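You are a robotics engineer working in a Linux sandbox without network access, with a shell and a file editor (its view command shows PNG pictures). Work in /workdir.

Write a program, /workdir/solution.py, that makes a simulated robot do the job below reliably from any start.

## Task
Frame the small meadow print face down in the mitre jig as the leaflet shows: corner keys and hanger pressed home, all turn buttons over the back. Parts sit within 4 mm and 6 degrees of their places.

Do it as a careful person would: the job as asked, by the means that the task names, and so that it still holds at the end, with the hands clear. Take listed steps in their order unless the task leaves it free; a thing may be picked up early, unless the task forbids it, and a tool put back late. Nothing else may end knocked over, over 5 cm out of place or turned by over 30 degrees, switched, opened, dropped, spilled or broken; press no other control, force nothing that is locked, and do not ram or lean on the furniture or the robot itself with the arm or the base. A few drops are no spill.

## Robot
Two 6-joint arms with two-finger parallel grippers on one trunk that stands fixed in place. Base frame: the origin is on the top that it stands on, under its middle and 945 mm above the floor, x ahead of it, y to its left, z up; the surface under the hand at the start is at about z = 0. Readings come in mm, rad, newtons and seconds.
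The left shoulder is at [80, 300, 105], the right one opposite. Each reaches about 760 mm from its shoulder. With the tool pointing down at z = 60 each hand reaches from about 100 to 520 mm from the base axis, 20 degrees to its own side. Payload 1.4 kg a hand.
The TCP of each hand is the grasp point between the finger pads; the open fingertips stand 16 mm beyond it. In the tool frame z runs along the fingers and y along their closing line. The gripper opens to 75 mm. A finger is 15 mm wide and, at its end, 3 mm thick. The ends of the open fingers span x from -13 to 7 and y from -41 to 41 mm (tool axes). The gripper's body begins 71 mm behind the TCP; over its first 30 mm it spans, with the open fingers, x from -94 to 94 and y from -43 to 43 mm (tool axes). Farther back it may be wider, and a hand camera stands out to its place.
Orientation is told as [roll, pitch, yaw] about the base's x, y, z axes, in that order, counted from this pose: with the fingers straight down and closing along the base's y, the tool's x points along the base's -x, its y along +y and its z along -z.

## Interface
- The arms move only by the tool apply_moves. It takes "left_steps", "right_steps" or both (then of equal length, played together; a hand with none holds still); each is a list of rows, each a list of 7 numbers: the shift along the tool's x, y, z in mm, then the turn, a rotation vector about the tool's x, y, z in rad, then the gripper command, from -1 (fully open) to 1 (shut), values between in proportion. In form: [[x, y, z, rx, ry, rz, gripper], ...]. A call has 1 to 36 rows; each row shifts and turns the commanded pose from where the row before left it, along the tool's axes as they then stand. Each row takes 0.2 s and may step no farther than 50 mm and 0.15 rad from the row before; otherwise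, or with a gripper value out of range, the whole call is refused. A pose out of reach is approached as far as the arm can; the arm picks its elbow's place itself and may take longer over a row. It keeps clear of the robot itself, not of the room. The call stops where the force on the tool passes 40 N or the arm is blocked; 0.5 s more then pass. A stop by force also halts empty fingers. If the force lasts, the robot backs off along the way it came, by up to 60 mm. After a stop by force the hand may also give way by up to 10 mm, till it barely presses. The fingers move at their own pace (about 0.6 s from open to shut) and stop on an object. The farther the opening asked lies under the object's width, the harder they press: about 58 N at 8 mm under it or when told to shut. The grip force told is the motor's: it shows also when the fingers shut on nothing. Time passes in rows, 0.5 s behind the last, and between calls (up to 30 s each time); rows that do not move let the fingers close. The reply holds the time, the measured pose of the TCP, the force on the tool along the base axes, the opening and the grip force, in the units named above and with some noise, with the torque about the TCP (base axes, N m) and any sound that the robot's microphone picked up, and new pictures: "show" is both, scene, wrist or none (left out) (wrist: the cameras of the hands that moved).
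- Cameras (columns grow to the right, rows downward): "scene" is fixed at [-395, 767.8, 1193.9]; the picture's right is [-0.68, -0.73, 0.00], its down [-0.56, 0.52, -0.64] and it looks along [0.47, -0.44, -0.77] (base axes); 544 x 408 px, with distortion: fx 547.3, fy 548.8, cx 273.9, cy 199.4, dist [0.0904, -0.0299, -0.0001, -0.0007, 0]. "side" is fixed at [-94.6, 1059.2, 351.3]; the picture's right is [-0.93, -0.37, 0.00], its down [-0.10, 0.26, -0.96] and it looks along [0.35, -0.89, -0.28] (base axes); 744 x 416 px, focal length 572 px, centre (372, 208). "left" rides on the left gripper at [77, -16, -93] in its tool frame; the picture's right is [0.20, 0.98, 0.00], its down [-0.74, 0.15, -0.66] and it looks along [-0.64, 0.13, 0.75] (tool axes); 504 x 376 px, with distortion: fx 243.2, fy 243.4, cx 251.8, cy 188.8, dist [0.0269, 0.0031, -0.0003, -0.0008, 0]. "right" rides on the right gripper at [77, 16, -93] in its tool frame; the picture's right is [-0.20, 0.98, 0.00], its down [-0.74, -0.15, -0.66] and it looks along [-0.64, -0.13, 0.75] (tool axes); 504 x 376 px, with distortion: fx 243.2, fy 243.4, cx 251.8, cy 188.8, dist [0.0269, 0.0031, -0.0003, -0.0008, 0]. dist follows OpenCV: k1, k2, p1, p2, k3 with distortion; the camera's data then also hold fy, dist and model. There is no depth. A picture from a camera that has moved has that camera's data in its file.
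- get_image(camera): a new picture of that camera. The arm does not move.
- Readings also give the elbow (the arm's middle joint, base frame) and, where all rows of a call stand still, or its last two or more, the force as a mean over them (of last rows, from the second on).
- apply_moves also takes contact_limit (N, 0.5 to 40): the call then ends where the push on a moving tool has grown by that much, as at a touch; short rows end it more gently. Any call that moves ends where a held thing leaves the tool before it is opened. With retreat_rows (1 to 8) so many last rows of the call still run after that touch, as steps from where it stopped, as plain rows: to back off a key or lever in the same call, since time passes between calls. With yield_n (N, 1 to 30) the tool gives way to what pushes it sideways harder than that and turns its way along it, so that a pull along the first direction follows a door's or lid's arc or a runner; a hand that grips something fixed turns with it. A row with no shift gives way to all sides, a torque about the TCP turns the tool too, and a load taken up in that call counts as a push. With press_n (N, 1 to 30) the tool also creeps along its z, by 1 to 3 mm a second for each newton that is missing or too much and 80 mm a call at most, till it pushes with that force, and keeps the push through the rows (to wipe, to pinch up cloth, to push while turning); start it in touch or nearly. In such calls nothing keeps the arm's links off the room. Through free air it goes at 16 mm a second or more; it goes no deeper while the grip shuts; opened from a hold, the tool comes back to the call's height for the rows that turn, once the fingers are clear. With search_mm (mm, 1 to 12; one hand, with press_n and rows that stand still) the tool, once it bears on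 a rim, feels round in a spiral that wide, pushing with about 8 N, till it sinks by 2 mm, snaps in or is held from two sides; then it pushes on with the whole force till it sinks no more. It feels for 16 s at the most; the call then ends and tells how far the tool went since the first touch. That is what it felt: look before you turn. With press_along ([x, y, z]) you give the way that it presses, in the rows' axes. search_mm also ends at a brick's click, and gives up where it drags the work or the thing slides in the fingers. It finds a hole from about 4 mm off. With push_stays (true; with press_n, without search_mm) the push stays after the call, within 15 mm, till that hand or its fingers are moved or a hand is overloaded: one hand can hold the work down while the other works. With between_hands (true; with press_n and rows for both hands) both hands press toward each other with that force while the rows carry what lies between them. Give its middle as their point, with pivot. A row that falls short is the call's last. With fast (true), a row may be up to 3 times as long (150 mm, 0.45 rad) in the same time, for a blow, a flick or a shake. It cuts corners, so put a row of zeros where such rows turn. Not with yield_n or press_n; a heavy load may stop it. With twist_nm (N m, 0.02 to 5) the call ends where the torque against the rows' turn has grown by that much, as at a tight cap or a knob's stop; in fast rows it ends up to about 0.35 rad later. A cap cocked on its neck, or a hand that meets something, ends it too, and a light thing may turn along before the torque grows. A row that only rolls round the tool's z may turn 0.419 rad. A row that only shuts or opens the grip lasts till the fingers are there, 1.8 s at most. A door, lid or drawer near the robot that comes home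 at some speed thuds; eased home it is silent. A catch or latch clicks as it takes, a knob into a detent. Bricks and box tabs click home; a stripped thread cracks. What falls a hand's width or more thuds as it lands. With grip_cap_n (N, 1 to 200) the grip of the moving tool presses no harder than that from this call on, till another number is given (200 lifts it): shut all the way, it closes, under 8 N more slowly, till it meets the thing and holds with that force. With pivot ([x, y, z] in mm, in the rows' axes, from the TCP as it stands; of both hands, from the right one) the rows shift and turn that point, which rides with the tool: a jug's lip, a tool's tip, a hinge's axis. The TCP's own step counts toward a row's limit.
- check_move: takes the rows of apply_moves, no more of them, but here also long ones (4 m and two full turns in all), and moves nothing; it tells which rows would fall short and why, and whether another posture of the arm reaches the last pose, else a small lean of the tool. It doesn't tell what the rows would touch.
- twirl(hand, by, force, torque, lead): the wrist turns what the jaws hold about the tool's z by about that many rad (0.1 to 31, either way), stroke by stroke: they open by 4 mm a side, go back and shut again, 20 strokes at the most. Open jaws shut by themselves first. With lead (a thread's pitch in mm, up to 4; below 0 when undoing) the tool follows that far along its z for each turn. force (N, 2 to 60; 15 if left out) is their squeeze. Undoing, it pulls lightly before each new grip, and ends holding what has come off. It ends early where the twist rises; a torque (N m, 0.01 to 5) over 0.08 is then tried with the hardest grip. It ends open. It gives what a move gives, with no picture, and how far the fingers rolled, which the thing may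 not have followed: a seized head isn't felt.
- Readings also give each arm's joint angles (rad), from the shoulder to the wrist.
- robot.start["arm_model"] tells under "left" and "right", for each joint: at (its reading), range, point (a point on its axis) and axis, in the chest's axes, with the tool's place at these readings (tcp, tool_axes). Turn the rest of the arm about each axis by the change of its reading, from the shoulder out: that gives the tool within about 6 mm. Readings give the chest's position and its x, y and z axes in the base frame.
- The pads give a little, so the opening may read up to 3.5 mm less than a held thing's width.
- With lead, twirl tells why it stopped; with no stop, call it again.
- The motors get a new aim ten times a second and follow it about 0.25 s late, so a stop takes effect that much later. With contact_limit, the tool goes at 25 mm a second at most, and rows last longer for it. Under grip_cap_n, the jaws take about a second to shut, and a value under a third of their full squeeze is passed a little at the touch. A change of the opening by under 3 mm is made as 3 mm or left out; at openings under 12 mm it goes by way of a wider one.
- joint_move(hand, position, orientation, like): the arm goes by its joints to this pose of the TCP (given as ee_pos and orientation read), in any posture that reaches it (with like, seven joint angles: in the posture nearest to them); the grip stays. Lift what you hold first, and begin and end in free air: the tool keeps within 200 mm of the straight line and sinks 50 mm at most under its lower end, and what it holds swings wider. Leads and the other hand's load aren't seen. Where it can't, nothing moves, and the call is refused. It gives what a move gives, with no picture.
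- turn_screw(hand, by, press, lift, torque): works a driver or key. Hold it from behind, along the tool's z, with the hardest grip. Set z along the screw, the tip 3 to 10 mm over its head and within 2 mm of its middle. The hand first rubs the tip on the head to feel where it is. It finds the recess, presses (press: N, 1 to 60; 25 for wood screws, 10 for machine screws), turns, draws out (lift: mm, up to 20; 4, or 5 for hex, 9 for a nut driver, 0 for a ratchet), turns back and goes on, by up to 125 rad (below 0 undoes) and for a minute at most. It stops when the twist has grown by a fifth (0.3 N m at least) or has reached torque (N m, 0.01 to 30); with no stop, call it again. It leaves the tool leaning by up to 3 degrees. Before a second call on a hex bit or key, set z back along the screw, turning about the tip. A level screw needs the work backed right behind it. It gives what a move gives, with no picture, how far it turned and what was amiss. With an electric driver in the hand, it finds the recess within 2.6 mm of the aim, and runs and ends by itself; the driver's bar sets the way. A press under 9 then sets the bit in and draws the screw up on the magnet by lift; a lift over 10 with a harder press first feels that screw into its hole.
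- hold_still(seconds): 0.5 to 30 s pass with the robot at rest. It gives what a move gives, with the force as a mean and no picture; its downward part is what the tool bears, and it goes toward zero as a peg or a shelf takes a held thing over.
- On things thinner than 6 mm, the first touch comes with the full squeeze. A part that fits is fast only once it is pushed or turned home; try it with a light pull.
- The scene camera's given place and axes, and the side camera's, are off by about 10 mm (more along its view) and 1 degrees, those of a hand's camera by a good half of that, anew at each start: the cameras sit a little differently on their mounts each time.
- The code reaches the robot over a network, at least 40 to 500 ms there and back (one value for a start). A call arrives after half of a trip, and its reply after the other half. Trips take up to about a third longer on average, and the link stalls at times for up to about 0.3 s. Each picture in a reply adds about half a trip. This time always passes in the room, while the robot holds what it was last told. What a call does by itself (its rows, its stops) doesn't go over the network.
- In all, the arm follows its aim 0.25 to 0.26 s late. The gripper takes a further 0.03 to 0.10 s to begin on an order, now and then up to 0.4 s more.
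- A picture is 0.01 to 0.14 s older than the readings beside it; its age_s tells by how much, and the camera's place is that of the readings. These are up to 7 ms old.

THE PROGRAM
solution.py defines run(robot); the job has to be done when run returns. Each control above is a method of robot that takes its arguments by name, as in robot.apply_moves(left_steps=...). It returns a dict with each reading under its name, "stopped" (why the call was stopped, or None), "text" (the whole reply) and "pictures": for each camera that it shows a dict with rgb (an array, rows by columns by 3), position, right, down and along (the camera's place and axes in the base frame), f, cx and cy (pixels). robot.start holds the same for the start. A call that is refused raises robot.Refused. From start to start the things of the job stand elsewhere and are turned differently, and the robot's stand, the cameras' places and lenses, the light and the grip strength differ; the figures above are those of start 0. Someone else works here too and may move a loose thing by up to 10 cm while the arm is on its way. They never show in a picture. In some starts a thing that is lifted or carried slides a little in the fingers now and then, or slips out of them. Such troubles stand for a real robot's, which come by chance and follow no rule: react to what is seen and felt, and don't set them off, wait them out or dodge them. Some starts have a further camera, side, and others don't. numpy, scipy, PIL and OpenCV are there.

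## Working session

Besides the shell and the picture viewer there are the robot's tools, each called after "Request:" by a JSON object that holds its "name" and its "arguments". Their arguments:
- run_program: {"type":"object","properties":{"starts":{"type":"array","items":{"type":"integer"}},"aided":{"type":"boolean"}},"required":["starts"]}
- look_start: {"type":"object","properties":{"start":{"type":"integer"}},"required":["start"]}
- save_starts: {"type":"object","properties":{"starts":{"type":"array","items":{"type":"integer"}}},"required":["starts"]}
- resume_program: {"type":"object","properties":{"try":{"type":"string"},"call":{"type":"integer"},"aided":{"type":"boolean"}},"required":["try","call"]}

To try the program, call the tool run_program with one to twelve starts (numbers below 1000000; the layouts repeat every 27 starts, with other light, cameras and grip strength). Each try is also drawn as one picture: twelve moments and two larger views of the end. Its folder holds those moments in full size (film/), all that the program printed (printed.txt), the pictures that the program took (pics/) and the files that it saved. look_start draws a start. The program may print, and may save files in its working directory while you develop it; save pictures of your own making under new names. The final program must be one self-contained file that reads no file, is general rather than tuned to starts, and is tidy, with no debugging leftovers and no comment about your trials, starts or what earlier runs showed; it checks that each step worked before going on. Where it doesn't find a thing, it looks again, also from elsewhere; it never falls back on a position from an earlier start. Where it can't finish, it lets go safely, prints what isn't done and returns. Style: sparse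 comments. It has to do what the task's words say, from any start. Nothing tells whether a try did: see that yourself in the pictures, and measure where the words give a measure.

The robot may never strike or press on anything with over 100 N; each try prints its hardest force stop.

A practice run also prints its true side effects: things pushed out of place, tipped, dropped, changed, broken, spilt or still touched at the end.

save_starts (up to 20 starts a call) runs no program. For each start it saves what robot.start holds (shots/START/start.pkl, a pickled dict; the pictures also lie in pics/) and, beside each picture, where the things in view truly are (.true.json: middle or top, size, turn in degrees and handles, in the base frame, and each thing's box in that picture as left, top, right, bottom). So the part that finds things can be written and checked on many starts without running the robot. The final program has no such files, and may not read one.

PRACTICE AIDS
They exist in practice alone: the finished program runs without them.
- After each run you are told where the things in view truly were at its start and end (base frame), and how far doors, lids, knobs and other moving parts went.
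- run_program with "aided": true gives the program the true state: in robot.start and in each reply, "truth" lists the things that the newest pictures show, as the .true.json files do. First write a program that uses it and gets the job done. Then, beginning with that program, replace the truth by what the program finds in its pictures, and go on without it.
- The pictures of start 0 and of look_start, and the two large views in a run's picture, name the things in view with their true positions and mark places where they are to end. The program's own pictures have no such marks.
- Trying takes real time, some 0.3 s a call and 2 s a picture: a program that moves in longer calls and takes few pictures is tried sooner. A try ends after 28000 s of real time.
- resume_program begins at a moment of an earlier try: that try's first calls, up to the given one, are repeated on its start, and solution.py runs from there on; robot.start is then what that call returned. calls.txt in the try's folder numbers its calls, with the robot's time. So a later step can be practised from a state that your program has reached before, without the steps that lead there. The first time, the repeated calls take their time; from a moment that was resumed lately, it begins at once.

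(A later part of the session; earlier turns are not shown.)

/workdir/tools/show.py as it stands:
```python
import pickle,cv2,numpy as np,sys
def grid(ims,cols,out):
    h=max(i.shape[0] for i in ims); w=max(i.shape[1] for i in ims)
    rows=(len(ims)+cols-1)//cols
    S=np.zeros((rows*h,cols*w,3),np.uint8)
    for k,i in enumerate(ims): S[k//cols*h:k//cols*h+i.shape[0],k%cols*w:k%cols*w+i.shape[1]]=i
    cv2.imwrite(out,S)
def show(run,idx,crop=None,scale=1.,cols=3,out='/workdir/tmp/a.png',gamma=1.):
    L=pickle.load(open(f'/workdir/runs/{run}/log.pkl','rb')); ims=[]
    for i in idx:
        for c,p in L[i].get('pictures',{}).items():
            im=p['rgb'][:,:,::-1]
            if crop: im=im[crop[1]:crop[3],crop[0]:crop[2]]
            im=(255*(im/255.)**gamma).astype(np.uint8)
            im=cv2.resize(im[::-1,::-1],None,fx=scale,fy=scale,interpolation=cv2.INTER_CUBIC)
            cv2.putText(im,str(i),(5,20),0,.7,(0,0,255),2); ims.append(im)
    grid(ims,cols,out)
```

```bash
cd /workdir && cat src/h_handling.py src/i_frame.py
```

```text
# ---------------------------------------------------------------- picking and placing

class Lost(Failed):
    """A part is not where it was."""


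class Handler(Station):
    """Keeps track of the loose parts and carries them."""

    def __init__(self, robot):
        super().__init__(robot)
        self.things, self.rack, self.racked, self.floor = [], None, {}, PLATE_TOP

    def put(self, thing, T):
        thing.T = T
        self.obstacles[thing] = thing.box()
        if thing not in self.things:
            self.things.append(thing)

    def forget(self, thing):
        self.things.remove(thing)
        del self.obstacles[thing]

    def named(self, *names):
        return [thing for thing in self.things if thing.kind.name in names]

    def scene(self, thing, T):
        """The thing's shape at T among whatever may hide it."""
        held = [arm.load for arm in self.arms]
        others = [(t.kind.shape, t.T) for t in self.things if t is not thing and t not in held and t.distance(T[:3, 3]) < 170]
        return thing.kind.shape.among(T, others + [(JIG, self.jig)] * bool(norm(T[:2, 3] - self.jig[:2, 3]) < 200))

    def level_at(self, p):
        x, y, _ = abs(app(inv(self.jig), p))
        if any(thing.placed and thing.distance([*p[:2], JIG_LEVEL + LIP]) < -3 for thing in self.named(*LENGTHS)):
            return JIG_LEVEL + DEPTH
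        return JIG_LEVEL + self.floor if x < 60 and y < 86 else JIG_LEVEL if x < 108 and y < 135 else 0.

    def ground(self, pic, uv):
        """Height of the ground under a small brass part at this pixel; None where the brass belongs to something else."""
        fixed = [app(self.jig @ slot, (x, 2, 0)) for name, slot in SIDES.values() for x in PIVOTS[name]]
        fixed += [thing.T[:3, 3] for thing in self.named('key') if thing.placed]
        if norm((pic.on_level(uv, JIG_LEVEL + DEPTH + 3) - fixed)[:, :2], axis=1).min() < 21:
            return None
        if self.floor == PLATE_TOP and norm((pic.on_level(uv, JIG_LEVEL + PLATE_TOP) - self.jig[:3, 3])[:2]) < 28:
            return None
        levels = JIG_LEVEL + DEPTH, JIG_LEVEL + self.floor, JIG_LEVEL
        level = next((z for z in levels if self.level_at(pic.on_level(uv, z + 7)) == z), 0.)
        ball = np.array([[*pic.on_level(uv, level + 7), 0]])
        return level if box_gaps(ball, [self.obstacles['leaflet'], self.obstacles['holder']]).min() > 0 else None

    def spot(self, pics, names):
        """Adds the parts of these sorts that are new in the pictures."""
        long = names[0] in LENGTHS
        for thing in spot_mouldings(pics, self.jig) if long else spot_small(pics[-1], self.ground):
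            rivals = [other for other in self.named(*(LENGTHS if long else ('key', 'hanger'))) if other.distance(thing.T[:3, 3]) < 9]
            if -20 < thing.T[0, 3] < 600 and all(not other.placed and other.score < thing.score for other in rivals):
                for other in rivals:
                    self.forget(other)
                self.put(thing, thing.T)

    def find_rack(self):
        self.racked = self.racked or {name: Thing(KINDS[name], None) for name in THICKNESS}
        for y, heading in (-350, 0), (-250, 15), (-450, -10), (-350, 25), (-350, -25), (-150, 0), (-550, 0):
            fit = spot_rack(self.right.view(np.array([420., self.jig[1, 3] + y, 40]), 340, heading, 15, 15), self.racked)
            if fit:
                return self.set_rack(lying(fit.T, 0))
        raise Failed('the sheets were not found')

    def set_rack(self, T):
        self.rack = T
        self.obstacles.pop('unseen', None)
        self.obstacles['holder'] = box(T, -60, 60, -95, 95, 0, 26)
        for name, thing in self.racked.items():
            self.put(thing, T @ in_rack(name))

    def vantages(self, arm, cells):
        """Poses from which this arm's camera looks at the bench, each with how well it shows each cell."""
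        pic, found = Picture(arm.picture.data, arm.mount, OPEN), []
        for _ in range(700):
            x, y, heading, tilt, roll, distance = self.random.uniform((80, -150, -115, -15, -35, 270), (480, 680, 115, 40, 35, 370))
            target = np.array([x, y * arm.side, 0])
            T = arm.viewpoint(target, distance, arm.heading_to(target) + heading, tilt, roll)
            q = arm.joints(T)
            if margin(q) > .05 and T[2, 3] > 150 and arm.clearance(q, OPEN, other=False) > 25:
                pic.T = T @ arm.mount
                rays = cells - pic.T[:3, 3]
                seen = pic.pixels(cells)[1] & ~covered(rays, moved(pose(-pic.T[:3, 3]), arm.balls(q)[-14:]))
                if self.racked:
                    M, half = box(self.rack, -90, 90, -82, 78, 0, 134)
                    seen &= cast(np.c_[np.vstack([np.eye(3), -np.eye(3)]), -np.tile(half, 2)] @ M, pic.T[:3, 3], rays) > 1
                found.append((arm, T, seen * ramp(norm(rays, axis=1), 470, 380) * ramp(-rays[:, 2] / norm(rays, axis=1), .55, .75)))
        return found

    def search(self, wanted, near, spread=230.):
        """Looks over the bench, first around a place, till the wanted number of each sort is known."""
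        cells = np.array([(x, y, 10.) for x in range(20, 620, 25) for y in range(-640, 760, 25)])
        cells = cells[(abs(app(inv(self.jig), cells)[:, :2] - [400, 0]) > [270, 220]).any(1)]
        weight = np.exp(-.5 * (norm((cells - near)[:, :2], axis=1) / spread) ** 2) + .01
        pics, vantages = [], []
        while any(len(self.named(name)) < n for name, n in wanted.items()):
            if len(pics) == 20:
                raise Failed('not found: ' + ', '.join(name for name, n in wanted.items() if len(self.named(name)) < n))
            vantages = vantages or [v for arm in self.arms for v in self.vantages(arm, cells)]
            arm, T, seen = vantages.pop(int(np.argmax([v[2] @ weight for v in vantages])))
            arm.gap = OPEN
            arm.travel(T)
            pics.append(self.look(arm))
            weight *= 1 - .85 * seen
            self.spot(pics[-6:], list(wanted))

    def look(self, arm):
        """A picture; if the jig is in it, it corrects the arm's idea of where it is."""
        pic = arm.look()
        if self.calibrated and norm(pic.T[:3, 3] - self.jig[:3, 3]) < 330:
            for holder in self.arms:
                if holder.load:
                    holder.load.T = holder.T @ holder.hold
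            others = [(t.kind.shape, t.T) for t in self.things if t.distance(self.jig[:3, 3]) < 170]
            fit = Fit([pic], JIG.among(self.jig, others), self.jig, [.7, .7, .5, .1, .1, .12], (5, 3, 2, 2))
            say('anchor', fit.share, fit.count, tw(inv(self.jig) @ fit.T))
            if fit.share > .6 and fit.count > 50:
                arm.fix = self.jig @ inv(fit.T) @ arm.fix
                pic.T = arm.T @ arm.mount
        return pic

    def refit(self, thing, pics, slack=(5, 5, 1.2, .5, .5, 5)):
        starts = [thing.T @ shift(x) for x in (0, -4, 4, -9, 9)]
        fit = best_fit(pics, self.scene(thing, thing.T), starts, slack, (10, 7, 5, 3, 2))
        say('refit', fit.share, fit.count, tw(inv(thing.T) @ fit.T))
        return fit.T if fit.share > .55 and fit.count > 14 else None

    def grips(self, thing, T, among=None):
        """Cost of each grip, an arm and the number of a grasp, by which the thing can be taken or left at T."""
        costs, skip = {}, (thing, *self.beneath(T))
        for arm, i in itertools.product(self.arms, range(len(thing.kind.grasps))) if among is None else among:
            cost, G = thing.kind.grasps[i]
            q = arm.joints(T @ G)
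            spare = margin(q) if margin(q) < .02 else min(margin(q), margin(arm.joints(shift(z=22) @ T @ G)))
            if spare > .02:
                room = arm.clearance(q, thing.kind.width + 14, skip, False)
                if room > 1:
                    costs[arm, i] = cost + .15 / min(spare, .3) + 18 / min(room, 9) - 1.5
        return costs

    def beneath(self, T):
        """The obstacles on which a thing at T may rest."""
        return 'low', 'bench', *('plate', 'jig', *(t for t in self.named(*THICKNESS) if t.placed)) * bool(T[2, 3] > JIG_LEVEL / 2)

    def rests(self, thing, on_plate):
        """Free places to change the grip at: on the jig's centre plate, or on the bench beside the jig."""
        if not on_plate:
            side = np.sign(thing.T[1, 3] - self.jig[1, 3])
            places = [flat(x, side * y, -JIG_LEVEL, yaw) for x in (-60, 10) for y in (200, 270, 340) for yaw in range(0, 360, 20)]
        elif thing.kind.name in LENGTHS:
            places = [flat(0, y, PLATE_TOP, yaw) for y in (0, 12, 24, 38, -24) for yaw in range(0, 360, 15)]
        else:
            places = [flat(x, y, self.floor, yaw) for x, y in ((0, 55), (0, -55), (-30, -45), (-30, 45)) for yaw in range(0, 360, 30)]
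        skip = thing, *self.beneath(self.jig @ places[0])
        boxes = [b for name, b in self.obstacles.items() if name not in skip]
        return [self.jig @ T for T in places if box_gaps(moved(self.jig @ T, thing.kind.balls), boxes).min() > (4 if on_plate else 15)]

    def plan(self, thing, goal, failed):
        """Cost, grip and end of the first carry on the best way to the goal, and whether it is the last."""
        starts = {grip: cost + 6 * failed[grip] for grip, cost in self.grips(thing, thing.T).items()}
        exact = list(itertools.product(self.arms, range(thing.kind.exact)))
        starts = {grip: cost for grip, cost in starts.items() if grip in exact or cost < min(starts.values()) + 2}
        onward, rests = {}, []

        def offer(T, grips, extra, last):
            for grip, cost in grips.items():
                if grip not in onward or cost + extra < onward[grip][0]:
                    onward[grip] = cost + extra, T, last

        def best(grips):
            ways = [(cost + onward[grip][0], grip, *onward[grip][1:]) for grip, cost in grips.items() if grip in onward]
            return min(ways, key=lambda way: way[0], default=(np.inf, None, None, False))

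        for angle in thing.kind.turns:
            offer(goal @ turn(z=angle), self.grips(thing, goal @ turn(z=angle), exact), 0, True)
        for on_plate, any_grip, enough in (True, False, 12), (False, False, 25), (True, True, 999), (False, True, 999):
            if not starts or best(starts)[0] < enough:
                break
            among = list(dict.fromkeys([*starts, *(exact if any_grip else onward)]))
            rests += [(T, self.grips(thing, T, among)) for T in self.rests(thing, on_plate)]
            for T, grips in rests * 2:
                offer(T, grips, 7 + best(grips)[0], False)
        return best(starts)

    def pick(self, arm, thing, i):
        """Looks again from close by and grips; False if the thing lies elsewhere now."""
        kind, G = thing.kind, thing.kind.grasps[i][1]
        hover = arm.above(thing.T @ G, 60)
        arm.gap = OPEN if arm.room(hover, OPEN) > 8 else kind.width + 15
        arm.travel(hover)
        for height in (16,) if kind.name in LENGTHS else (20, 16):
            T = self.refit(thing, [self.look(arm)])
            if T is None:
                raise Lost(f'the {kind.name} is gone')
            distance, angle = apart(T, thing.T)
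            level = self.level_at(T[:3, 3])
            self.put(thing, lying(T, (T[2, 3] + level) / 2) if abs(T[2, 3] - level) < 4 and T[2, 2] > np.cos(rad(2)) else T)
            if distance > 9 or angle > 12:
                return False
            goal = thing.T @ G
            arm.gap = kind.width + 15
            arm.move(shift(z=height) @ goal)
        arm.settle(shift(z=16) @ goal, 1.5, 3, 1.5, tries=4)
        arm.move(goal)
        arm.settle(goal, 1, 1, 1.5, tries=4)
        if apart(arm.T, goal)[0] < 3.5:
            hold = inv(arm.T) @ thing.T
            arm.fingers(0)
            say('grip', arm.opening, tw(inv(goal) @ arm.T))
            if (-4.5 < arm.opening - kind.width < 2) if i < kind.exact else (5 < arm.opening < 26):
                arm.load, arm.hold = thing, squared(hold, G)
                arm.lift(65)
                return True
            arm.fingers(kind.width + 15)
        arm.lift(60)
        raise Lost(f'the {kind.name} was missed')

    def check_hold(self, arm):
        """Measures how the load sits in the fingers; gives the picture."""
        thing = arm.load
        if arm.opening < thing.kind.width / 4:
            raise Slipped(f'the {thing.kind.name} slipped out')
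        pic = self.look(arm)
        T, hand = arm.T @ arm.hold, inv(arm.hold)
        pads = T @ flat(*app(hand, (0, 0, TIP - 4)), yaw_of(hand @ turn(z=90)) + 90)
        spins = (0, 12, -12, 24, -24, 36, -36) if thing.kind.name == 'hanger' else (0,)
        spin = 5 if len(spins) > 1 else .2
        shape = Shape().join(thing.kind.shape, inv(pads) @ T)
        starts = [T @ turn(z=a) @ inv(T) @ pads @ shift(x) for x in (0, -3, 3) for a in spins]
        fit = best_fit([pic], shape, starts, [2, .2, .8, .2, .6, spin], good=.9)
        if fit.share < .75:
            tilts = (0,) if thing.kind.name == 'key' else (0, -10, 10, -20, 20)
            starts = [pads @ shift(x) @ turn(y=a) for a in tilts for x in (0, -6, 6, -12, 12)]
            slid = best_fit([pic], shape, starts, [5, .2, 4, .2, 8 if len(tilts) > 1 else 1, spin], (16, 11, 7, 5, 3, 2))
            fit = slid if slid.share > fit.share + .08 else fit
        say('hold', fit.share, fit.count, tw(inv(pads) @ fit.T))
        if fit.share > .5:
            arm.hold = inv(arm.T) @ fit.T @ inv(pads) @ T
        return pic

    def let_go(self, arm, T):
        thing = arm.load
        arm.fingers(thing.kind.width + 11)
        arm.load = None
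        self.put(thing, T)

    def bear(self, arm, T, across=None, **tolerances):
        """Takes the load straight to this pose, closely if a tolerance is given; gives its offset from it."""
        arm.move(T @ inv(arm.hold), 8)
        if across:
            arm.settle(T @ inv(arm.hold), across, point=arm.hold[:3, 3], **tolerances)
        return self.offset(arm, T)

    def offset(self, arm, T):
        error = inv(T) @ arm.T @ arm.hold
        say('offset', tw(error), arm.force)
        return error[:3, 3]

    def stand_back(self, arm, thing):
        """Rises from a thing that was let go, and looks from two sides how it lies."""
        arm.lift(25)
        arm.gap = OPEN
        arm.lift(35)
        pics, middle = [self.look(arm)], thing.T[:3, 3]
        heading = yaw_of(arm.T @ pose(R=DOWN))
        heading += 75 * np.sign(wrap(arm.heading_to(middle) - heading))
        pics.append(arm.view(middle, 150 + thing.kind.extent[1] / 2, heading, 10))
        T = self.refit(thing, pics, (3, 3, 3, 3, 3, 3))
        if T is None:
            raise Lost(f'the {thing.kind.name} is not where it was put')
        self.put(thing, T)

    def set_down(self, arm, goal):
        thing = arm.load
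        self.bear(arm, shift(z=7) @ goal, 1.5, height=3, angle=1.5, tries=3)
        self.bear(arm, shift(z=-1.5) @ goal)
        self.let_go(arm, lying(arm.T @ arm.hold, goal[2, 3]))
        arm.lift(40)

    def carry(self, arm, goal):
        arm.travel(arm.above(goal @ inv(arm.hold), 45))
        self.check_hold(arm)

    def put_aside(self, arm):
        """Sets the load down at the nearest free place that the arm reaches with it as it is held."""
        thing = arm.load
        for T in sorted(self.rests(thing, True) + self.rests(thing, False), key=lambda T: sum(apart(T, arm.T @ arm.hold))):
            tool = T @ inv(arm.hold)
            if min(margin(arm.joints(shift(z=z) @ tool)) for z in (0, 30)) > .08 and arm.room(tool, thing.kind.width + 12, self.beneath(T)) > 3:
                self.carry(arm, T)
                return self.set_down(arm, T)
        raise Failed(f'there is no place for the {thing.kind.name}')

    def recover(self, arm, thing, trouble):
        """Frees the hand after a mishap; gives the place where the thing is likeliest to be."""
        try:
            if isinstance(trouble, (Lost, Slipped)):
                raise trouble
            if not arm.load:
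                arm.fingers(max(arm.gap, thing.kind.width + 11))
            if arm.clearance(arm.q, other=False) < 5:
                arm.lift(35)
            if arm.load:
                self.put_aside(arm)
        except (Lost, Slipped):
            self.forget(thing)
            if arm.load:
                thing.T, arm.load = arm.T, None
        return thing.T[:3, 3]

    def next_carry(self, goals, failed):
        """The first goal to which a way is known, the part for it, and the way."""
        for k, (name, goal) in enumerate(goals):
            loose = [thing for thing in self.named(name) if not thing.placed]
            loose = [thing for thing in loose if thing.distance(goal[:3, 3]) < 10] or loose
            way, thing = min(((self.plan(thing, goal, failed), thing) for thing in loose), key=lambda pair: pair[0][0])
            if way[0] < np.inf:
                say('plan', name, thing.T[:3, 3], way[0], way[1][0].name, way[1][1], way[2][:3, 3], yaw_of(way[2]), way[3])
                return k, thing, way[1:]

    def fit_all(self, goals, fit_in, near):
        """Brings a part of the named sort to each goal, where fit_in sets it in and tells whether that worked."""
        wanted, failed, spread = Counter(name for name, _ in goals), Counter(), 230.
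        for _ in range(8 + 4 * len(goals)):
            self.search(wanted, near, spread)
            found = self.next_carry(goals, failed)
            if not found:
                say('TROUBLE no way', [(t.kind.name, t.T[:3, 3]) for t in self.named(*wanted) if not t.placed])
                failed['no way'] += 1
                if failed['no way'] > 2:
                    break
                for thing in [thing for thing in self.named(*wanted) if not thing.placed]:
                    self.forget(thing)
                continue
            k, thing, ((arm, i), T, last) = found
            try:
                if self.pick(arm, thing, i):
                    self.carry(arm, T)
                    if not last:
                        self.set_down(arm, T)
                        if i >= thing.kind.exact:
                            self.forget(thing)
                            near, spread = T[:3, 3], 60.
                    elif fit_in(arm, T):
                        thing.placed, failed = True, Counter()
                        del goals[k]
                        if not goals:
                            return
                    else:
                        say('TROUBLE not home')
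                        failed[arm, i] += 1
            except Failed as trouble:
                say('TROUBLE', trouble)
                failed[arm, i] += 1
                near, spread = self.recover(arm, thing, trouble), 90.
        raise Failed(f'a {goals[0][0]} could not be fitted')


def squared(hold, G):
    """How a thing sits once the pads have centred and aligned it: only the shifts and the turn in their plane remain."""
    v = untwist(hold @ G)
    return twist(v * [1, 0, 1, 0, 1, 0]) @ inv(G)


# ---------------------------------------------------------------- the frame

class Joiner(Handler):
    """Lays the mouldings and keys their corners."""

    def lay_moulding(self, arm, goal):
        thing = arm.load
        for offset, across in ((0, -6, 28), 1.5), ((0, -6, 15), None), ((0, -.6, 14), 1.), ((0, 0, 9), .6):
            self.bear(arm, goal @ pose(offset), across, height=2, angle=.6, tries=5)
        tool = goal @ inv(arm.hold)
        for radius, height in (3, 8), (6, 2), (10, 4), (10, 7):
            arm.wiggle(shift(z=-5) @ tool, radius, 3, shift(z=height) @ tool)
            if self.offset(arm, goal)[2] < .8:
                break
        self.let_go(arm, goal)
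        self.stand_back(arm, thing)
        ends = [(x, 0, 0) for x in thing.kind.extent[:2]]
        return (abs(app(inv(goal) @ thing.T, ends) - ends) < [2, 1.6, 2.3]).all()

    def enter(self, arm, goal, height):
        """Lowers the load into a close fit that begins this high over the goal; gives the height at which it stays."""
        arm.dip(shift(z=height) @ goal @ inv(arm.hold), arm.hold[:3, 3], 3.5, 3.5)
        tool = shift(z=-3) @ goal @ inv(arm.hold)
        arm.move(tool, 4)
        if self.offset(arm, goal)[2] > height - 3.5:
            arm.wiggle(tool, 6)
        if height - 5 < self.offset(arm, goal)[2] < height - 2.5:
            arm.push(14)
        return self.offset(arm, goal)[2]

    def insert(self, arm, goal, height, hover, locate):
        """Sets the load into the fit that locate finds, trying beside it after a miss; gives its place."""
        self.snapped = False
        for x, y in [(0, 0)] * 2 + circle(1.3, n=4) + circle(2.4, n=6):
            self.bear(arm, shift(z=height + hover) @ goal, 1.5, height=2, angle=1, tries=4)
            pic = self.check_hold(arm)
            goal, ray = locate(arm, pic, goal), (arm.T @ arm.hold)[:3, 3] - pic.T[:3, 3]
            stay = self.enter(arm, goal @ shift(x, y), height)
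            if self.snapped or stay < height - 3.5:
                return goal @ shift(x, y)
            if stay > height:  # an early touch: the load hangs farther along the camera's ray than it seemed
                arm.hold = inv(arm.T) @ pose(ray / ray[2] * (height - 1 - stay) * .8) @ arm.T @ arm.hold
            arm.lift(hover + 3)
        raise Failed(f'the {arm.load.kind.name} does not go in')

    def press_home(self, arm, top):
        """Pushes on a point with the shut fingertips till something snaps."""
        tool = pose(top + [0, 0, 4], arm.T[:3, :3]) @ shift(z=-TIP)
        arm.move(shift(z=14) @ tool)
        arm.fingers(0)
        arm.move(tool)
        arm.settle(tool, 1, 2, 2, tries=5)
        arm.push(30)
        arm.move(shift(z=14) @ tool)

    def find_slot(self, arm, pic, goal):
        corner = goal @ shift(z=-16)
        slot = Fit([pic], KEY_SLOT.among(corner, [(KEY, arm.T @ arm.hold)]), corner, [1, 1, .2, 0, 0, .7], (4, 3, 2, 2))
        say('slot', slot.share, slot.count, tw(inv(corner) @ slot.T))
        return lying(slot.T, goal[2, 3]) if slot.share > .5 else goal

    def press_key(self, arm, goal):
        thing = arm.load
        home = shift(z=-8) @ self.insert(arm, self.find_slot(arm, arm.picture, goal), 6, 8, self.find_slot)
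        self.let_go(arm, home)
        for _ in range(2):
            if not self.snapped:
                self.press_home(arm, app(home, (0, 0, 17)))
        if self.snapped:
            arm.lift(20)
            return True
        self.stand_back(arm, thing)
        say('key', tw(inv(home) @ thing.T))
        return apart(home, thing.T)[0] < 1.8

    def lay_mouldings(self):
        self.find_rack()
        self.fit_all([(name, self.jig @ slot) for name, slot in SIDES.values()], self.lay_moulding, self.jig[:3, 3] + [0, 330, 0])

    def set_keys(self):
        near = self.jig[:3, 3] + [-40, -300, 0]
        self.search({'key': 4, 'hanger': 1}, near)
        self.fit_all([('key', self.jig @ corner @ shift(z=16)) for corner in CORNERS], self.press_key, near)
```

```bash
cd /workdir && cat src/j_sheets.py src/k_finish.py src/z_dev.py dev/full.py; cat tools/ed.py
```

```text
# ---------------------------------------------------------------- the sheets

class Stacker(Joiner):
    """The right hand draws each sheet from the rack and passes it to the left, which lays it in like a lid."""

    def draw(self, name):
        """Takes a sheet out of the rack; gives the grasp."""
        arm, thing = self.right, self.racked[name]
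        for attempt in range(6):
            costs = {i: cost for (by, i), cost in self.grips(thing, thing.T).items()
                     if by is arm and margin(arm.joints(shift(z=50) @ thing.T @ thing.kind.grasps[i][1])) > .02}
            if not costs:
                raise Failed(f'the {name} is out of reach')
            G = thing.kind.grasps[min(costs, key=costs.get)][1]
            say('draw', name, min(costs, key=costs.get), list(costs))
            arm.gap = OPEN
            arm.travel(shift(z=50) @ thing.T @ G)
            starts = [thing.T @ shift(z=z) for z in (0, -4, 4)]
            fit = best_fit([self.look(arm)], self.scene(thing, thing.T), starts, [.5, .7, 2, .5, 1, .2], (8, 6, 4, 3, 2), .75)
            say('racked', fit.share, fit.count, tw(inv(thing.T) @ fit.T))
            if fit.share > .55:
                self.put(thing, fit.T)
            elif attempt % 2 == 0:
                self.find_rack()
                continue
            goal = thing.T @ G
            arm.gap = 26
            arm.move(shift(z=20) @ goal)
            arm.settle(shift(z=20) @ goal, 1.5, 3, 1.5, tries=4)
            arm.move(goal, 8)
            arm.settle(goal, 1, 1, 1.5, tries=4)
            if apart(arm.T, goal)[0] < 4:
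                hold = inv(arm.T) @ thing.T
                arm.fingers(0)
                say('grip', arm.opening, tw(inv(goal) @ arm.T))
                if self.pinches(arm, thing):
                    arm.load, arm.hold = thing, squared(hold, G)
                    del self.racked[name], self.obstacles[thing]
                    arm.move(shift(z=35) @ goal, 8)
                    arm.move(self.clear_of_rack(thing) @ inv(arm.hold), 15)
                    return
                arm.fingers(26)
            arm.move(shift(z=50) @ goal)
            self.find_rack()
        raise Failed(f'the {name} could not be taken')

    def clear_of_rack(self, thing):
        """The nearest pose in a drawn sheet's own plane at which it is clear of the others."""
        arm, rack = self.right, [box(self.rack, -89, 89, -95, 95, 0, 133)]
        middle = self.rack @ pose(app(inv(self.rack), thing.T[:3, 3]))
        for back, up, pitch in sorted(itertools.product(range(0, 241, 40), (50, 100, 155, 185), (0, 12, 24, 36)), key=sum):
            T = middle @ shift(-back, 0, up) @ turn(y=-pitch) @ inv(middle) @ thing.T
            if box_gaps(moved(T, thing.kind.balls), rack).min() > 12 and \
                    min(map(margin, arm.line(T @ inv(arm.hold)))) > .02 and arm.room(T @ inv(arm.hold)) > 12:
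                return T
        return shift(z=15) @ arm.T @ arm.hold

    def pinches(self, arm, thing):
        return .4 < arm.opening < thing.kind.width + 1.5

    def hand_over(self, G):
        giver, taker = self.right, self.left
        thing, options = giver.load, []
        for _ in range(600):
            x, y, z, yaw, pitch, roll = self.random.uniform((280, -150, 200, -80, 0, 25), (380, 100, 280, -20, 40, 60))
            S = flat(x, y, z, yaw) @ turn(roll, pitch) @ pose(R=in_rack('back')[:3, :3])
            qs = [arm.joints(T @ shift(z=back)) for arm, T in ((giver, S @ inv(giver.hold)), (taker, S @ G)) for back in (0, -45)]
            if min(map(margin, qs)) > .15:
                room = min(giver.clearance(qs[0], other=False), taker.clearance(qs[2], 30, other=False),
                           ball_gap(giver.balls(qs[0], loaded=False), taker.balls(qs[2], 30)) + 10)
                options.append((min(room, 25) + 20 * min(min(map(margin, qs)), .35) - abs(y - self.jig[1, 3]) / 100, S))
        S = max(options, key=lambda option: option[0])[1]
        say('handover', max(o[0] for o in options), S[:3, 3])
        giver.travel(S @ inv(giver.hold))
        goal = giver.T @ giver.hold @ G
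        taker.gap = 30
        taker.travel(goal @ shift(z=-50))
        taker.move(goal, 10)
        taker.settle(goal, 1, 1, 1, tries=5)
        hold = inv(taker.T) @ giver.T @ giver.hold
        taker.fingers(0)
        say('taken', taker.opening, giver.opening, tw(inv(goal) @ taker.T), taker.force, giver.force)
        if not self.pinches(taker, thing):
            raise Failed(f'the {thing.kind.name} was not handed over')
        giver.fingers(30)
        giver.load, taker.load, taker.hold = None, thing, squared(hold, G)
        giver.move(giver.T @ shift(z=-45))

    def hinged(self, level, angle, gap=0., height=0.):
        """Pose of a sheet that leans with its right edge on this level, so far from the rebate's wall."""
        return self.jig @ shift(0, gap - 90.5, level + height) @ turn(x=angle) @ shift(y=SHEET[1])

    def measure_sheet(self, pic):
        """Learns from the right hand's picture how the sheet sits in the left hand; tells whether it was seen."""
        arm = self.left
        if not self.pinches(arm, arm.load):
            raise Slipped(f'the {arm.load.kind.name} slipped out')
        T = arm.T @ arm.hold
        starts = [T @ shift(x, y) for y in (0, -4, 4) for x in (0, -4, 4)]
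        fit = best_fit([pic], self.scene(arm.load, T), starts, [3, 3, 1.5, .7, .7, 1], (8, 6, 4, 3, 2), .92)
        say('sheet', fit.share, fit.count, tw(inv(T) @ fit.T))
        if fit.share > .5:
            arm.hold = inv(arm.T) @ fit.T
        return fit.share > .5

    def lower_edge(self, level):
        """Sets the sheet's right edge down inside the rebate."""
        arm, corners = self.left, [(x, -SHEET[1], 0) for x in (-SHEET[0], SHEET[0])]
        arm.travel(self.hinged(DEPTH, 22, 8, 24) @ inv(arm.hold))
        self.measure_sheet(self.right.view(app(self.jig, (0, -50, 40)), 205, 95, 10))
        for _ in range(5):
            arm.move(self.hinged(DEPTH, 20, 6, 7) @ inv(arm.hold), 8)
            self.measure_sheet(self.look(self.right))
            for z, height in (DEPTH + 3, 2), (DEPTH - 3, 1.2), (level, 2):
                arm.settle(self.hinged(z, 20, 6) @ inv(arm.hold), .7, height, .7, app(arm.hold, np.mean(corners, 0)), 4)
                say('settled', app(inv(self.jig) @ arm.T @ arm.hold, corners).ravel())
            seen = self.measure_sheet(self.look(self.right))
            x, y, z = app(inv(self.jig) @ arm.T @ arm.hold, corners).T
            say('edge', x, y, z, arm.force)
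            if seen and abs(x.mean()) < 1.5 and z.max() < max(level + 2, DEPTH - 4):
                return y.mean() + 90.5
        raise Failed(f'the {arm.load.kind.name} does not enter the frame')

    def slide_off(self, level, distance):
        """Opens, slides the sheet this far to the wall, lowers it on the steepening lower finger and draws that away."""
        arm, gap = self.left, 30.
        G, rest = inv(arm.hold), shift(0, SHEET[1], arm.load.kind.width / 2 - gap / 2)
        bite = SHEET[1] - app(G, (0, 0, TIP))[1] + 2
        arm.fingers(gap)
        arm.load = None
        first, poses = (inv(self.jig) @ self.hinged(level, 20) @ rest)[2, 3], []
        for t in np.linspace(0, 1, 16)[1:]:
            z = first + ramp(t, .2, 1) * (DEPTH + 5 + bite * np.sin(rad(50)) - first)
            y = np.sqrt((2 * SHEET[1]) ** 2 - (z - level) ** 2) - 93.5 + (distance + 3) * ramp(t, .2, 0)
            poses.append(self.jig @ shift(0, y, z) @ turn(x=20 + 30 * ramp(t, .2, 1)) @ inv(rest) @ G)
        arm.follow([arm.joints(T) for T in poses])
        say('ramp', bite, tw(inv(poses[-1]) @ arm.T), app(inv(self.jig) @ arm.T, [(0, 15, 16), (0, -15, 16)]).ravel())
        arm.move(shift(y=bite * .65 + 15) @ poses[-1], 4)
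        arm.move(shift(0, 55, 50) @ poses[-1])

    def post(self, pic, others=()):
        """Fit of the post on the back, taken to lie flush in the frame."""
        starts = [self.jig @ shift(POST_AT + x, y, DEPTH) for x in (0, 5, -5) for y in (0, 5, -5)]
        fit = best_fit([pic], POST.among(starts[0], others), starts, [5, 5, 0, 0, 0, 0], (8, 5, 3, 2))
        say('post', fit.share, fit.count, tw(inv(starts[0]) @ fit.T))
        return fit.T if fit.share > .6 else None

    def lies_flat(self, name, pic):
        """A sheet that is in leaves the rebate's edges bare; the back, as brown as they, is judged by its post."""
        if name == 'back':
            T = self.post(pic)
            return T is not None and abs(app(inv(self.jig) @ T, (-POST_AT, 0, 0))[:2]).max() < 2.6
        edges = [(x, 90.5, 21) for x in range(-56, 57, 8)] + [(x, y, DEPTH) for x in (-66.2, 66.2) for y in range(-80, 81, 10)]
        bare = pic.read('solid', app(self.jig, edges))
        say('bare', (bare < .15).sum(), (bare >= .15).sum(), np.sort(bare)[:6])
        return (bare < .15).sum() < 5 and (bare >= .15).sum() > 20

    def rub(self, name, level, radius):
        """Drags a sheet round with the shut fingertips, so that it drops off the rim."""
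        at = app(self.jig, (0, 76, level) if name == 'mount' else (-15, 0, level + THICKNESS[name]))
        tools = [(arm, grasp(*at, arm.heading_to(at), pitch)) for pitch in (0, 15, 30) for arm in self.arms]
        arm, tool = next((arm, T) for arm, T in tools if min(margin(arm.joints(shift(z=z) @ T)) for z in (0, 50)) > .08)
        arm.gap = 0
        arm.travel(shift(z=50) @ tool)
        arm.move(shift(z=-4) @ tool, 8)
        arm.wiggle(shift(z=-6) @ tool, radius)
        say('rubbed', tw(inv(tool) @ arm.T), arm.force)
        arm.move(shift(z=50) @ tool)

    def seat(self, name, level):
        pic = self.look(self.right)
        for radius, heading in (10, 80), (14, 60), (20, 95):
            if self.lies_flat(name, pic):
                return
            self.rub(name, level, radius)
            pic = self.right.view(app(self.jig, (0, 0, DEPTH)), 220, heading, 10, 25)
        if not self.lies_flat(name, pic):
            raise Failed(f'the {name} does not lie flat in the frame')

    def lay_sheet(self, name, level):
        self.draw(name)
        self.hand_over(edge_grasp(name, 24, SHEET[1], -82))
        checkpoint(self, 'handed ' + name)
        self.lay_in(name, level)

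    def lay_in(self, name, level):
        thing = self.left.load
        self.slide_off(level, self.lower_edge(level))
        self.put(thing, self.jig @ shift(z=level))
        thing.placed = True
        self.seat(name, level)
        self.floor = level + THICKNESS[name]

    def lay_sheets(self):
        level = LIP
        for name, thickness in THICKNESS.items():
            if name in self.racked:
                self.lay_sheet(name, level)
            elif self.left.load and self.left.load.kind.name == name: self.lay_in(name, level)  # DEV
            level += thickness


# ---------------------------------------------------------------- buttons and hanger

class Framer(Stacker):
    """Closes the back and mounts the hanger."""

    def find_button(self, pic, pivot, expected):
        """A button's pivot and its angle from the moulding, or None if the picture does not show it."""
        starts = [pivot @ turn(z=a) for a in sorted(range(0, 111, 15), key=lambda a: abs(a - expected))]
        fit = best_fit([pic], BUTTON, starts, [1, 1, .3, 0, 0, 12], (5, 3, 2, 2))
        say('button', fit.share, fit.count, tw(inv(pivot) @ fit.T))
        if fit.share > .6 and fit.count > 15:
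            angle = yaw_of(inv(pivot) @ fit.T)
            return fit.T @ turn(z=-angle), angle

    def sweep(self, pivot, angle):
        """The arm and the grip on a button's tab that turn it farthest towards square, with the angle reached."""
        options, angles = [], np.linspace(angle, 90, 13)
        for arm, heading, pitch in itertools.product(self.arms, (0, 180), (0, 12, -12, 25)):
            G = grasp(14, 0, 4, heading, pitch)
            spare = np.minimum.accumulate([min(margin(arm.joints(shift(z=z) @ pivot @ turn(z=a) @ G)) for z in (0, 35)) for a in angles])
            n = (spare > .05).sum()
            if n > 3:
                options.append((n - abs(pitch) / 20 + min(spare[n - 1], .3), arm, G, angles[n - 1]))
        if not options:
            raise Failed('a turn button is out of reach')
        return max(options, key=lambda option: option[0])[1:]

    def turn_button(self, pivot):
        angle, seen = 0., False
        for _ in range(6):
            arm, G, end = self.sweep(pivot, angle)
            arm.gap = OPEN
            arm.travel(shift(z=32) @ pivot @ turn(z=angle) @ G)
            found = self.find_button(self.look(arm), pivot, angle) or self.find_button(arm.view(pivot[:3, 3], 150), pivot, angle)
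            if not found:
                continue
            (at, now), expected = found, angle
            angle = now
            if abs(angle - 90) < 4:
                return
            if abs(angle - expected) > 8 or apart(arm.T, shift(z=32) @ pivot @ turn(z=angle) @ G)[0] > 12:
                continue
            tool = at @ turn(z=angle) @ G
            arm.gap = 16
            arm.move(shift(z=13) @ tool)
            arm.settle(shift(z=13) @ tool, 1.5, 3, 1.5, tries=3)
            arm.move(tool, 5)
            arm.settle(tool, 1, 1, 1.5, tries=4)
            arm.fingers(0)
            say('tab', arm.name, arm.opening, angle, end, tw(inv(tool) @ arm.T), arm.force)
            if 1 < arm.opening < 5:
                arm.follow([arm.joints(at @ turn(z=a) @ G) for a in np.linspace(angle, end, int(abs(end - angle) / 5) + 2)], False)
                arm.settle(at @ turn(z=end) @ G, 2, 2, 1.2, tries=3)
                say('turned', arm.opening, tw(inv(at @ turn(z=end) @ G) @ arm.T), arm.force)
                angle = end
            arm.fingers(16)
            arm.move(shift(z=32) @ at @ turn(z=angle) @ G)
        raise Failed('a turn button could not be turned')

    def turn_buttons(self):
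        for name, slot in SIDES.values():
            for x in PIVOTS[name]:
                self.turn_button(self.jig @ slot @ shift(x, 2, DEPTH))

    def find_post(self, arm, pic, goal):
        T = self.post(pic, [(HANGER, arm.T @ arm.hold)])
        return goal if T is None else pose(T[:3, 3], goal[:3, :3])

    def press_hanger(self, arm, goal):
        thing = arm.load
        goal = self.insert(arm, self.find_post(arm, arm.picture, goal), 5.5, 24, self.find_post)
        self.let_go(arm, goal)
        tool = arm.T
        self.stand_back(arm, thing)
        say('hanger', self.snapped, tw(inv(goal) @ thing.T))
        askew = abs(yaw_of(inv(self.jig) @ thing.T))
        if not self.snapped and askew < 3 and apart(goal, thing.T)[0] < 6:
            arm.travel(shift(z=45) @ tool)
            self.press_home(arm, app(goal, (0, 0, 9)))
            self.stand_back(arm, thing)
            say('hanger', self.snapped, tw(inv(goal) @ thing.T))
        return self.snapped

    def mount_hanger(self):
        self.fit_all([('hanger', self.jig @ shift(POST_AT, 0, DEPTH))], self.press_hanger, self.jig[:3, 3] + [-40, -300, 0])
        if any(thing.placed and abs(yaw_of(inv(self.jig) @ thing.T)) > 6 for thing in self.named('hanger')):
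            raise Failed('the hanger sits askew')

    def withdraw(self, arm):
        """Sets down whatever the hand still holds and takes the hand away."""
        if arm.load:
            drop = next(d for d in range(0, 700, 3) if arm.room(shift(z=-d) @ arm.T, skip=('low', 'unseen')) < 0)
            arm.move(shift(z=-drop) @ arm.T)
            arm.fingers(arm.load.kind.width + 20)
            arm.load = None
        if arm.clearance(arm.q, other=False) < 5:
            arm.move(arm.T @ shift(z=-45))
        arm.park()


def run(robot):
    job = Framer(robot)
    steps = {'finding the jig': job.calibrate, 'mouldings': job.lay_mouldings, 'corner keys': job.set_keys,
             'sheets': job.lay_sheets, 'turn buttons': job.turn_buttons, 'hanger': job.mount_hanger}
    try:
        for name in list(steps):
            steps[name]()
            del steps[name]
        print('The print is framed.')
    except (Failed, robot.Refused) as trouble:
        print(f'Stopped, because {trouble}. Not done: {", ".join(steps)}.')
    for arm in job.arms:
        try:
            job.withdraw(arm)
        except (Failed, robot.Refused) as trouble:
            print(f'The {arm.name} hand could not be taken away: {trouble}.')
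# ---------------------------------------------------------------- development harness
import pickle, glob, os, io, traceback, time as _time
np.set_printoptions(precision=2, suppress=True, linewidth=170)
_log = open('log.txt', 'w', buffering=1)
_S = dict(calls=0, pics=0, job=None)
def say(*a): print(f"[{_S['calls']} p{_S['pics']}]", *[round(x, 2) if isinstance(x, float) else x for x in a], file=_log)
def tw(T): return untwist(T) * [1, 1, 1, 57.3, 57.3, 57.3]
class _Proxy:
    def __init__(s, r): s.r = r; s.start = r.start; s.Refused = r.Refused
    def __getattr__(s, n):
        f = getattr(s.r, n)
        def g(**k):
            _S['calls'] += 1
            try: r = f(**k)
            except s.Refused as e:
                say('REFUSED', n, e); raise
            odd = {a: b for a, b in r.items() if b and not any(w in a for w in ('ee_pos', 'orientation', 'force', 'torque', 'opening', 'joint', 'elbow', 'chest', 'text', 'time', 'pictures', 'truth'))}
            if odd: say('ODD', n, {a: b for a, b in k.items() if 'steps' not in a}, str(odd)[:400])
            return r
        return g
_look = Arm.look
def _logged_look(self):
    pic = _look(self); _S['pics'] += 1
    if _S['pics'] > _S.get('most', 999): raise RuntimeError('too many pictures')
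    d = dict(pic.data); d['rgb'] = cv2.imencode('.png', d['rgb'])[1]
    with open('pics.pkl', 'ab') as f: pickle.dump((_S['pics'], self.side, d, pic.mount, pic.opening, pic.T, self.q, self.way), f)
    return pic
Arm.look = _logged_look
class _Keep:
    def __init__(s, data): s.data = data
class _P(pickle.Pickler):
    def persistent_id(s, o):
        if isinstance(o, _Proxy): return 'robot'
        if isinstance(o, type) and globals().get(o.__name__) is o and o.__module__ == _P.__module__: return o.__name__
        if isinstance(o, Kind): return ('kind', o.name)
def checkpoint(job, name):
    job.call('hold_still', seconds=.5)
    for a in job.arms: a.picture = _Keep(a.picture.data)
    with open(f"ck_{job.reply['time']:.1f}.pkl", 'wb') as f: _P(f).dump((job, _S['calls']))
    say('CHECKPOINT', name, 't', job.reply['time'])
def restore(robot):
    for p in sorted(glob.glob("/workdir/runs/*/ck_*.pkl"))[::-1]:
        if abs(float(p.split('ck_')[1][:-4]) - robot.start['time']) > 2.5: continue
        u = pickle.Unpickler(open(p, 'rb')); u.persistent_load = lambda k: robot if k == 'robot' else KINDS[k[1]] if isinstance(k, tuple) else globals().get(k)
        job, n = u.load()
        if 'left_ee_pos' not in robot.start or norm(np.array(job.reply['left_ee_pos']) - robot.start['left_ee_pos']) + norm(np.array(job.reply['right_ee_pos']) - robot.start['right_ee_pos']) < 2:
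            _S['calls'] = n; say('restored', p); return job
    raise RuntimeError('no checkpoint at %s' % robot.start['time'])
def dev_run(robot, cls, body):
    robot = _Proxy(robot); t = _time.time(); c = _time.process_time()
    job = restore(robot) if robot.start['time'] > 0 else cls(robot)
    _S['job'] = job
    try: body(job)
    except Exception:
        say(traceback.format_exc()); print(traceback.format_exc().strip().split(chr(10))[-1][-100:])
    say('END real', _time.time() - t, 'cpu', _time.process_time() - c)
def body(job):
    _S['most'] = _S['pics'] + 260
    steps = ['calibrate', 'lay_mouldings', 'set_keys', 'lay_sheets', 'turn_buttons', 'mount_hanger']
    job.done = getattr(job, 'done', [])
    try:
        for name in steps:
            if name in job.done: continue
            getattr(job, name)(); job.done.append(name); checkpoint(job, name)
        print('DONE')
    finally:
        say('leaving'); say(traceback.format_exc())
        for arm in job.arms: job.withdraw(arm)
def run(robot): dev_run(robot, Framer, body)
def sub(f,a,b,n=1):
    f='/workdir/src/'+f if '/' not in f else f
    s=open(f).read(); assert s.count(a)>=1,(f,a); assert n==0 or s.count(a)==n,(f,a,s.count(a)); open(f,'w').write(s.replace(a,b))
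def between(f,a,b,new):
    """replaces from a (inclusive) up to b (exclusive; None: the end)"""
    f='/workdir/src/'+f if '/' not in f else f
    s=open(f).read(); assert s.count(a)==1,(f,a,s.count(a)); i=s.index(a); j=len(s) if b is None else s.index(b,i+1); open(f,'w').write(s[:i]+new+s[j:])
```

```bash
cd /workdir && cat tools/lib.py | cut -c1-220; ls runs/028_start1/ | head -30; grep -n -E "TROUBLE|edge|ramp|bare|rubbed|sheet|taken|CHECK|ODD|settled" runs/028_start1/log.txt | tail -40 | cut -c1-220
```

```text
import glob,pickle,sys,json,time
sys.path[:0]=['/workdir/tools']
for _f in sorted(glob.glob('/workdir/src/[a-y]_*.py')): exec(compile(open(_f).read(),_f,'exec'))
np.set_printoptions(precision=2, suppress=True, linewidth=170)
from show import grid
def overlay(pic,items=(),scale=2,gamma=.8,box=None,flip=True,rgb=None,text=''):
    src=np.clip(pic.im if rgb is None else rgb,0,255)
    im=cv2.resize((255*(src[:,:,::-1]/255)**gamma).astype(np.uint8),None,fx=scale,fy=scale,interpolation=cv2.INTER_CUBIC)
    for shape,T in items:
        uv=shape.outline(pic,inv(pic.T)@T,gap=3/scale*1.5)[1] if isinstance(shape,Shape) else pic.pixels(app(T,shape))[0]
        for u in (uv+.5)*scale-.5:
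            if 0<=u[0]<im.shape[1]-1 and 0<=u[1]<im.shape[0]-1: im[int(u[1]+.5),int(u[0]+.5)]=(0,255,0)
    if box is not None:
        if len(box)==2:
            c=pic.pixels(np.array([box[0]],float))[0][0]; h=box[1]; c=np.clip(c,h,pic.size-h); box=[c[0]-h,c[1]-h,c[0]+h,c[1]+h]
        b=(np.array(box)*scale).astype(int); im=im[b[1]:b[3],b[0]:b[2]]
    im=np.ascontiguousarray(im[::-1,::-1] if flip else im)
    if text: cv2.putText(im,str(text),(4,18),0,.6,(0,0,255),2)
    return im
def mapview(pic):
    m=pic.maps; return (m['blue'][...,None]*[0,0,255]+m['yellow'][...,None]*[255,255,0]+m['wood'][...,None]*[200,0,0]+m['finger'][...,None]*[0,110,0]+pic.hidden[...,None]*[40,40,40]).astype(np.float32)
def qof(r,c): return joints_for(1 if c=='left' else -1,pose(r[c+'_ee_pos'],Rotation.from_euler('xyz',r[c+'_orientation']).as_matrix()@DOWN))
def oldpics(run,cal='006_start4'):
    xs,Jg,mounts,_=pickle.load(open('/workdir/tmp/cal.pkl','rb'))[cal]; L=pickle.load(open(f'/workdir/runs/{run}/log.pkl','rb')); out={}
    for i,r in enumerate(L):
        for c,d in r.get('pictures',{}).items():
            sd=1 if c=='left' else -1; q=qof(r,c)
            out[i]=Picture(d,mounts[sd],r[c+'_opening'],Calibration(sd,xs[sd]).pose(q,np.clip((q-qof(L[i-1],c))/.002,-1,1))@mounts[sd])
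    return out,Jg
def rectify(pic,T,x0,x1,y0,y1,res,gamma=.7,ticks=5):
    X,Y=np.meshgrid(np.arange(x0,x1,res),np.arange(y1,y0,-res)); uv=pic.pixels(app(T,np.stack([X,Y,0*X],-1)))[0].astype(np.float32)
    im=cv2.remap(pic.im,uv[...,0],uv[...,1],cv2.INTER_CUBIC); im=(255*(np.clip(im[:,:,::-1],0,255)/255)**gamma).astype(np.uint8)
    if ticks:
        for x in np.arange(np.ceil(x0/ticks)*ticks,x1,ticks):
            for y in np.arange(np.ceil(y0/ticks)*ticks,y1,ticks): cv2.circle(im,(int((x-x0)/res+.5),int((y1-y)/res+.5)),2 if x==0 or y==0 else 1,(0,255,0),-1)
    return im
def shapefit(make,P,names,views,reaches=(4,3,2,2),slack=(3,3,3,2,2,2),sig=2.):
    """views: [pics,T]; make(P) must keep its edges in order."""
    P=np.array(P,float); sig=np.ones(len(P))*sig
    for reach in reaches:
        S=make(P); dE=[(make(P+e*.01).edges-S.edges)/.01 for e in np.eye(len(P))]; A=np.diag(1/sig**2); B=np.zeros(len(P)); al=[]
        for v in views:
            v[1]=Fit(v[0],S,v[1],slack,(reach,reach)).T; T=v[1]; Js=[];Jp=[];R=[]
            for pic in v[0]:
                C=inv(pic.T)@T; X,uv,N,k=S.outline(pic,C,2.); k=S.kinds[k]
                if not len(X): continue
                ok,at=find_edges(pic,uv,N,k,reach); X,N,at=X[ok],N[ok],at[ok]
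                a=S.edges[:,0]; d=S.edges[:,1]-a; t=np.clip(((X[:,None]-a)*d).sum(2)/(d*d).sum(1),0,1); i=norm(a+t[...,None]*d-X[:,None],axis=2).argmin(1); t=t[np.arange(len(i)),i][:,None]
                f=lambda C,X:((pic.project(app(C,X))-at)*N).sum(1); r=f(C,X); R.append(r)
                Jp.append(np.stack([(f(C@twist(e*1e-4),X)-r)/1e-4 for e in np.eye(6)],1)); Js.append(np.stack([(f(C,X+.01*(D[i,0]*(1-t)+D[i,1]*t))-r)/.01 for D in dE],1))
            if not R: continue
            r=np.concatenate(R); w=np.sqrt(1/(1+(r/(reach/4))**2))[:,None]; Jp=np.vstack(Jp)*w; Js=np.vstack(Js)*w; s=np.r_[slack[:3],rad(slack[3:])]+1e-6
            Hp=Jp.T@Jp+np.diag(1/s**2); K=Js.T@Jp@np.linalg.inv(Hp); A+=Js.T@Js-K@Jp.T@Js; B+=Js.T@(r*w[:,0])-K@Jp.T@(r*w[:,0]); al.append(r)
        P=P-np.linalg.solve(A,B); al=np.concatenate(al)
    print(len(al),'med',np.median(abs(al)).round(3),dict(zip(names.split(),P.round(2).tolist())),'sd',np.sqrt(np.diag(np.linalg.inv(A))).round(2))
    return P
def rundir(run):
    import os
    return f'/workdir/runs/{run}' if os.path.isdir(f'/workdir/runs/{run}') else sorted(glob.glob(f'/workdir/runs/{run}*'))[0]
def loadpics(run):
    run=rundir(run); out={}
    class Lazy(dict):
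        def __getitem__(s,i):
            n,side,d,m,o,T,q,way=dict.__getitem__(s,i); d=dict(d); d['rgb']=cv2.imdecode(d['rgb'],1); p=Picture(d,m,o,T); p.side,p.q,p.way,p.data=side,q,way,d; return p
    out=Lazy()
    with open(run+'/pics.pkl','rb') as f:
        while True:
            try: x=pickle.load(f); out[x[0]]=x
            except EOFError: return out
def loadjob(run,k=-1):
    p=sorted(glob.glob(rundir(run)+'/ck_*.pkl'),key=lambda p:float(p.split('ck_')[1][:-4]))[k]
    u=pickle.Unpickler(open(p,'rb')); u.persistent_load=lambda k:KINDS[k[1]] if isinstance(k,tuple) else globals().get(k); return u.load()[0]
def sheet(run,idx,scale=.8,cols=4,gamma=.8,out='/workdir/tmp/a.png'):
    P=loadpics(run); grid([overlay(P[i],scale=scale,gamma=gamma,text=i) for i in idx if i in P],cols,out)
def truth(start):
    out=[]
    for f in glob.glob(f'/workdir/shots/{start if start<30 else start%27}/pics/*.true.json'):
        t=json.load(open(f))
        for x in (t if isinstance(t,list) else t['things']):
            k=x.get('centre')
            if not any(y['name']==x['name'] and y.get('centre')==k for y in out): out.append(x)
    return out
def rehide(p,job):
    a=job.left if p.side>0 else job.right
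    for x in job.arms: x.load=None
    p.hide(a.balls(p.q)[-14:]); return p
def near_truth(t,start):
    c=app(t.T,(np.mean(t.kind.extent[:2]),0,0)); b=min((x for x in truth(start) if 'size' in x),key=lambda x:norm(np.array(x['centre'][:2])-c[:2]))
    return b['name'],(c[:2]-b['centre'][:2]).round(1),round(wrap(yaw_of(t.T)-b['yaw']),1)
class _Keep: pass
say=lambda *a:None
tw=lambda T: (untwist(T)*[1,1,1,57.3,57.3,57.3]).round(2)
checkpoint=say
def edgeview(p,shape,T,reach,box,scale=4,gamma=.6):
    X,uv,N,k=shape.outline(p,inv(p.T)@T); ok,at=find_edges(p,uv,N,shape.kinds[k],reach)
    im=overlay(p,[],scale=scale,gamma=gamma,flip=False)
    for u,a,o in zip(uv,at,ok):
        u=((u+.5)*scale).astype(int); a=((a+.5)*scale).astype(int)
        cv2.circle(im,tuple(u),1,(0,255,0) if o else (255,0,255),-1)
        if o: cv2.line(im,tuple(u),tuple(a),(0,0,255),1)
    b=np.array(box)*scale
    return np.ascontiguousarray(im[b[1]:b[3],b[0]:b[2]][::-1,::-1])
calls.txt
ck_120.4.pkl
ck_479.2.pkl
ck_852.0.pkl
ck_895.1.pkl
film
film.png
log.txt
pics
pics.pkl
printed.txt
solution.py
2:[70 p20] CHECKPOINT calibrate t 120.4
74:[241 p44] CHECKPOINT lay_mouldings t 479.2
95:[302 p52] ODD apply_moves {} {'heard': 'snap'}
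114:[334 p56] ODD apply_moves {} {'heard': 'snap'}
136:[387 p60] ODD apply_moves {} {'heard': 'snap'}
202:[490 p69] ODD apply_moves {} {'heard': 'snap'}
204:[494 p69] CHECKPOINT set_keys t 852.0
209:[513 p70] taken 1.3 1.0 [-0.58 -0.32  0.61 -0.39  0.1   0.14] [ 0.1  4.3 -0.3] [ 1.6 -0.3  1.1]
210:[516 p70] CHECKPOINT handed glazing t 895.1
212:[522 p71] sheet 0.91 251 [-0.07  0.02 -0.72 -0.14 -0.06 -0.04]
214:[525 p72] sheet 0.93 191 [-0.46  0.54  0.08 -0.03 -0.02 -0.06]
215:[526 p72] settled [-62.89 -84.89  26.72  64.11 -84.39  25.92]
216:[530 p72] settled [-62.71 -84.61  19.74  64.29 -85.16  20.22]
217:[534 p72] settled [-63.31 -84.2    7.96  63.68 -85.34   7.5 ]
219:[536 p73] sheet 0.93 181 [ 0.2   0.31  0.13 -0.22 -0.12 -0.08]
220:[536 p73] edge [-63.24  63.75] [-83.95 -85.36] [8.41 8.14] [-0.1  0.3  0.8]
221:[538 p73] ramp 20.34 [-1.49 -0.18 -0.13  0.53 -0.14 -0.54] [28.49 68.56 29.55 28.84 45.65 48.91]
223:[542 p74] bare 14 30 [0. 0. 0. 0. 0. 0.]
224:[546 p74] rubbed [-1.26  1.12 -5.87 -0.54 -0.52 -0.14] [1.8 1.2 7.6]
226:[550 p75] bare 11 31 [0. 0. 0. 0. 0. 0.]
227:[553 p75] rubbed [-0.16  0.22 -5.72 -0.68 -0.13 -0.23] [3.  1.1 9.5]
229:[557 p76] bare 14 28 [0. 0. 0. 0. 0. 0.]
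230:[560 p76] rubbed [ 0.5  -1.92 -4.57 -0.11 -0.16 -0.13] [3.7 1.1 8.9]
232:[564 p77] bare 15 29 [0. 0. 0. 0. 0. 0.]
238:  File "solution.py", line 1886, in lay_sheets
239:    self.lay_sheet(name, level)
241:  File "solution.py", line 1872, in lay_sheet
258:  File "solution.py", line 1886, in lay_sheets
259:    self.lay_sheet(name, level)
261:  File "solution.py", line 1872, in lay_sheet
```

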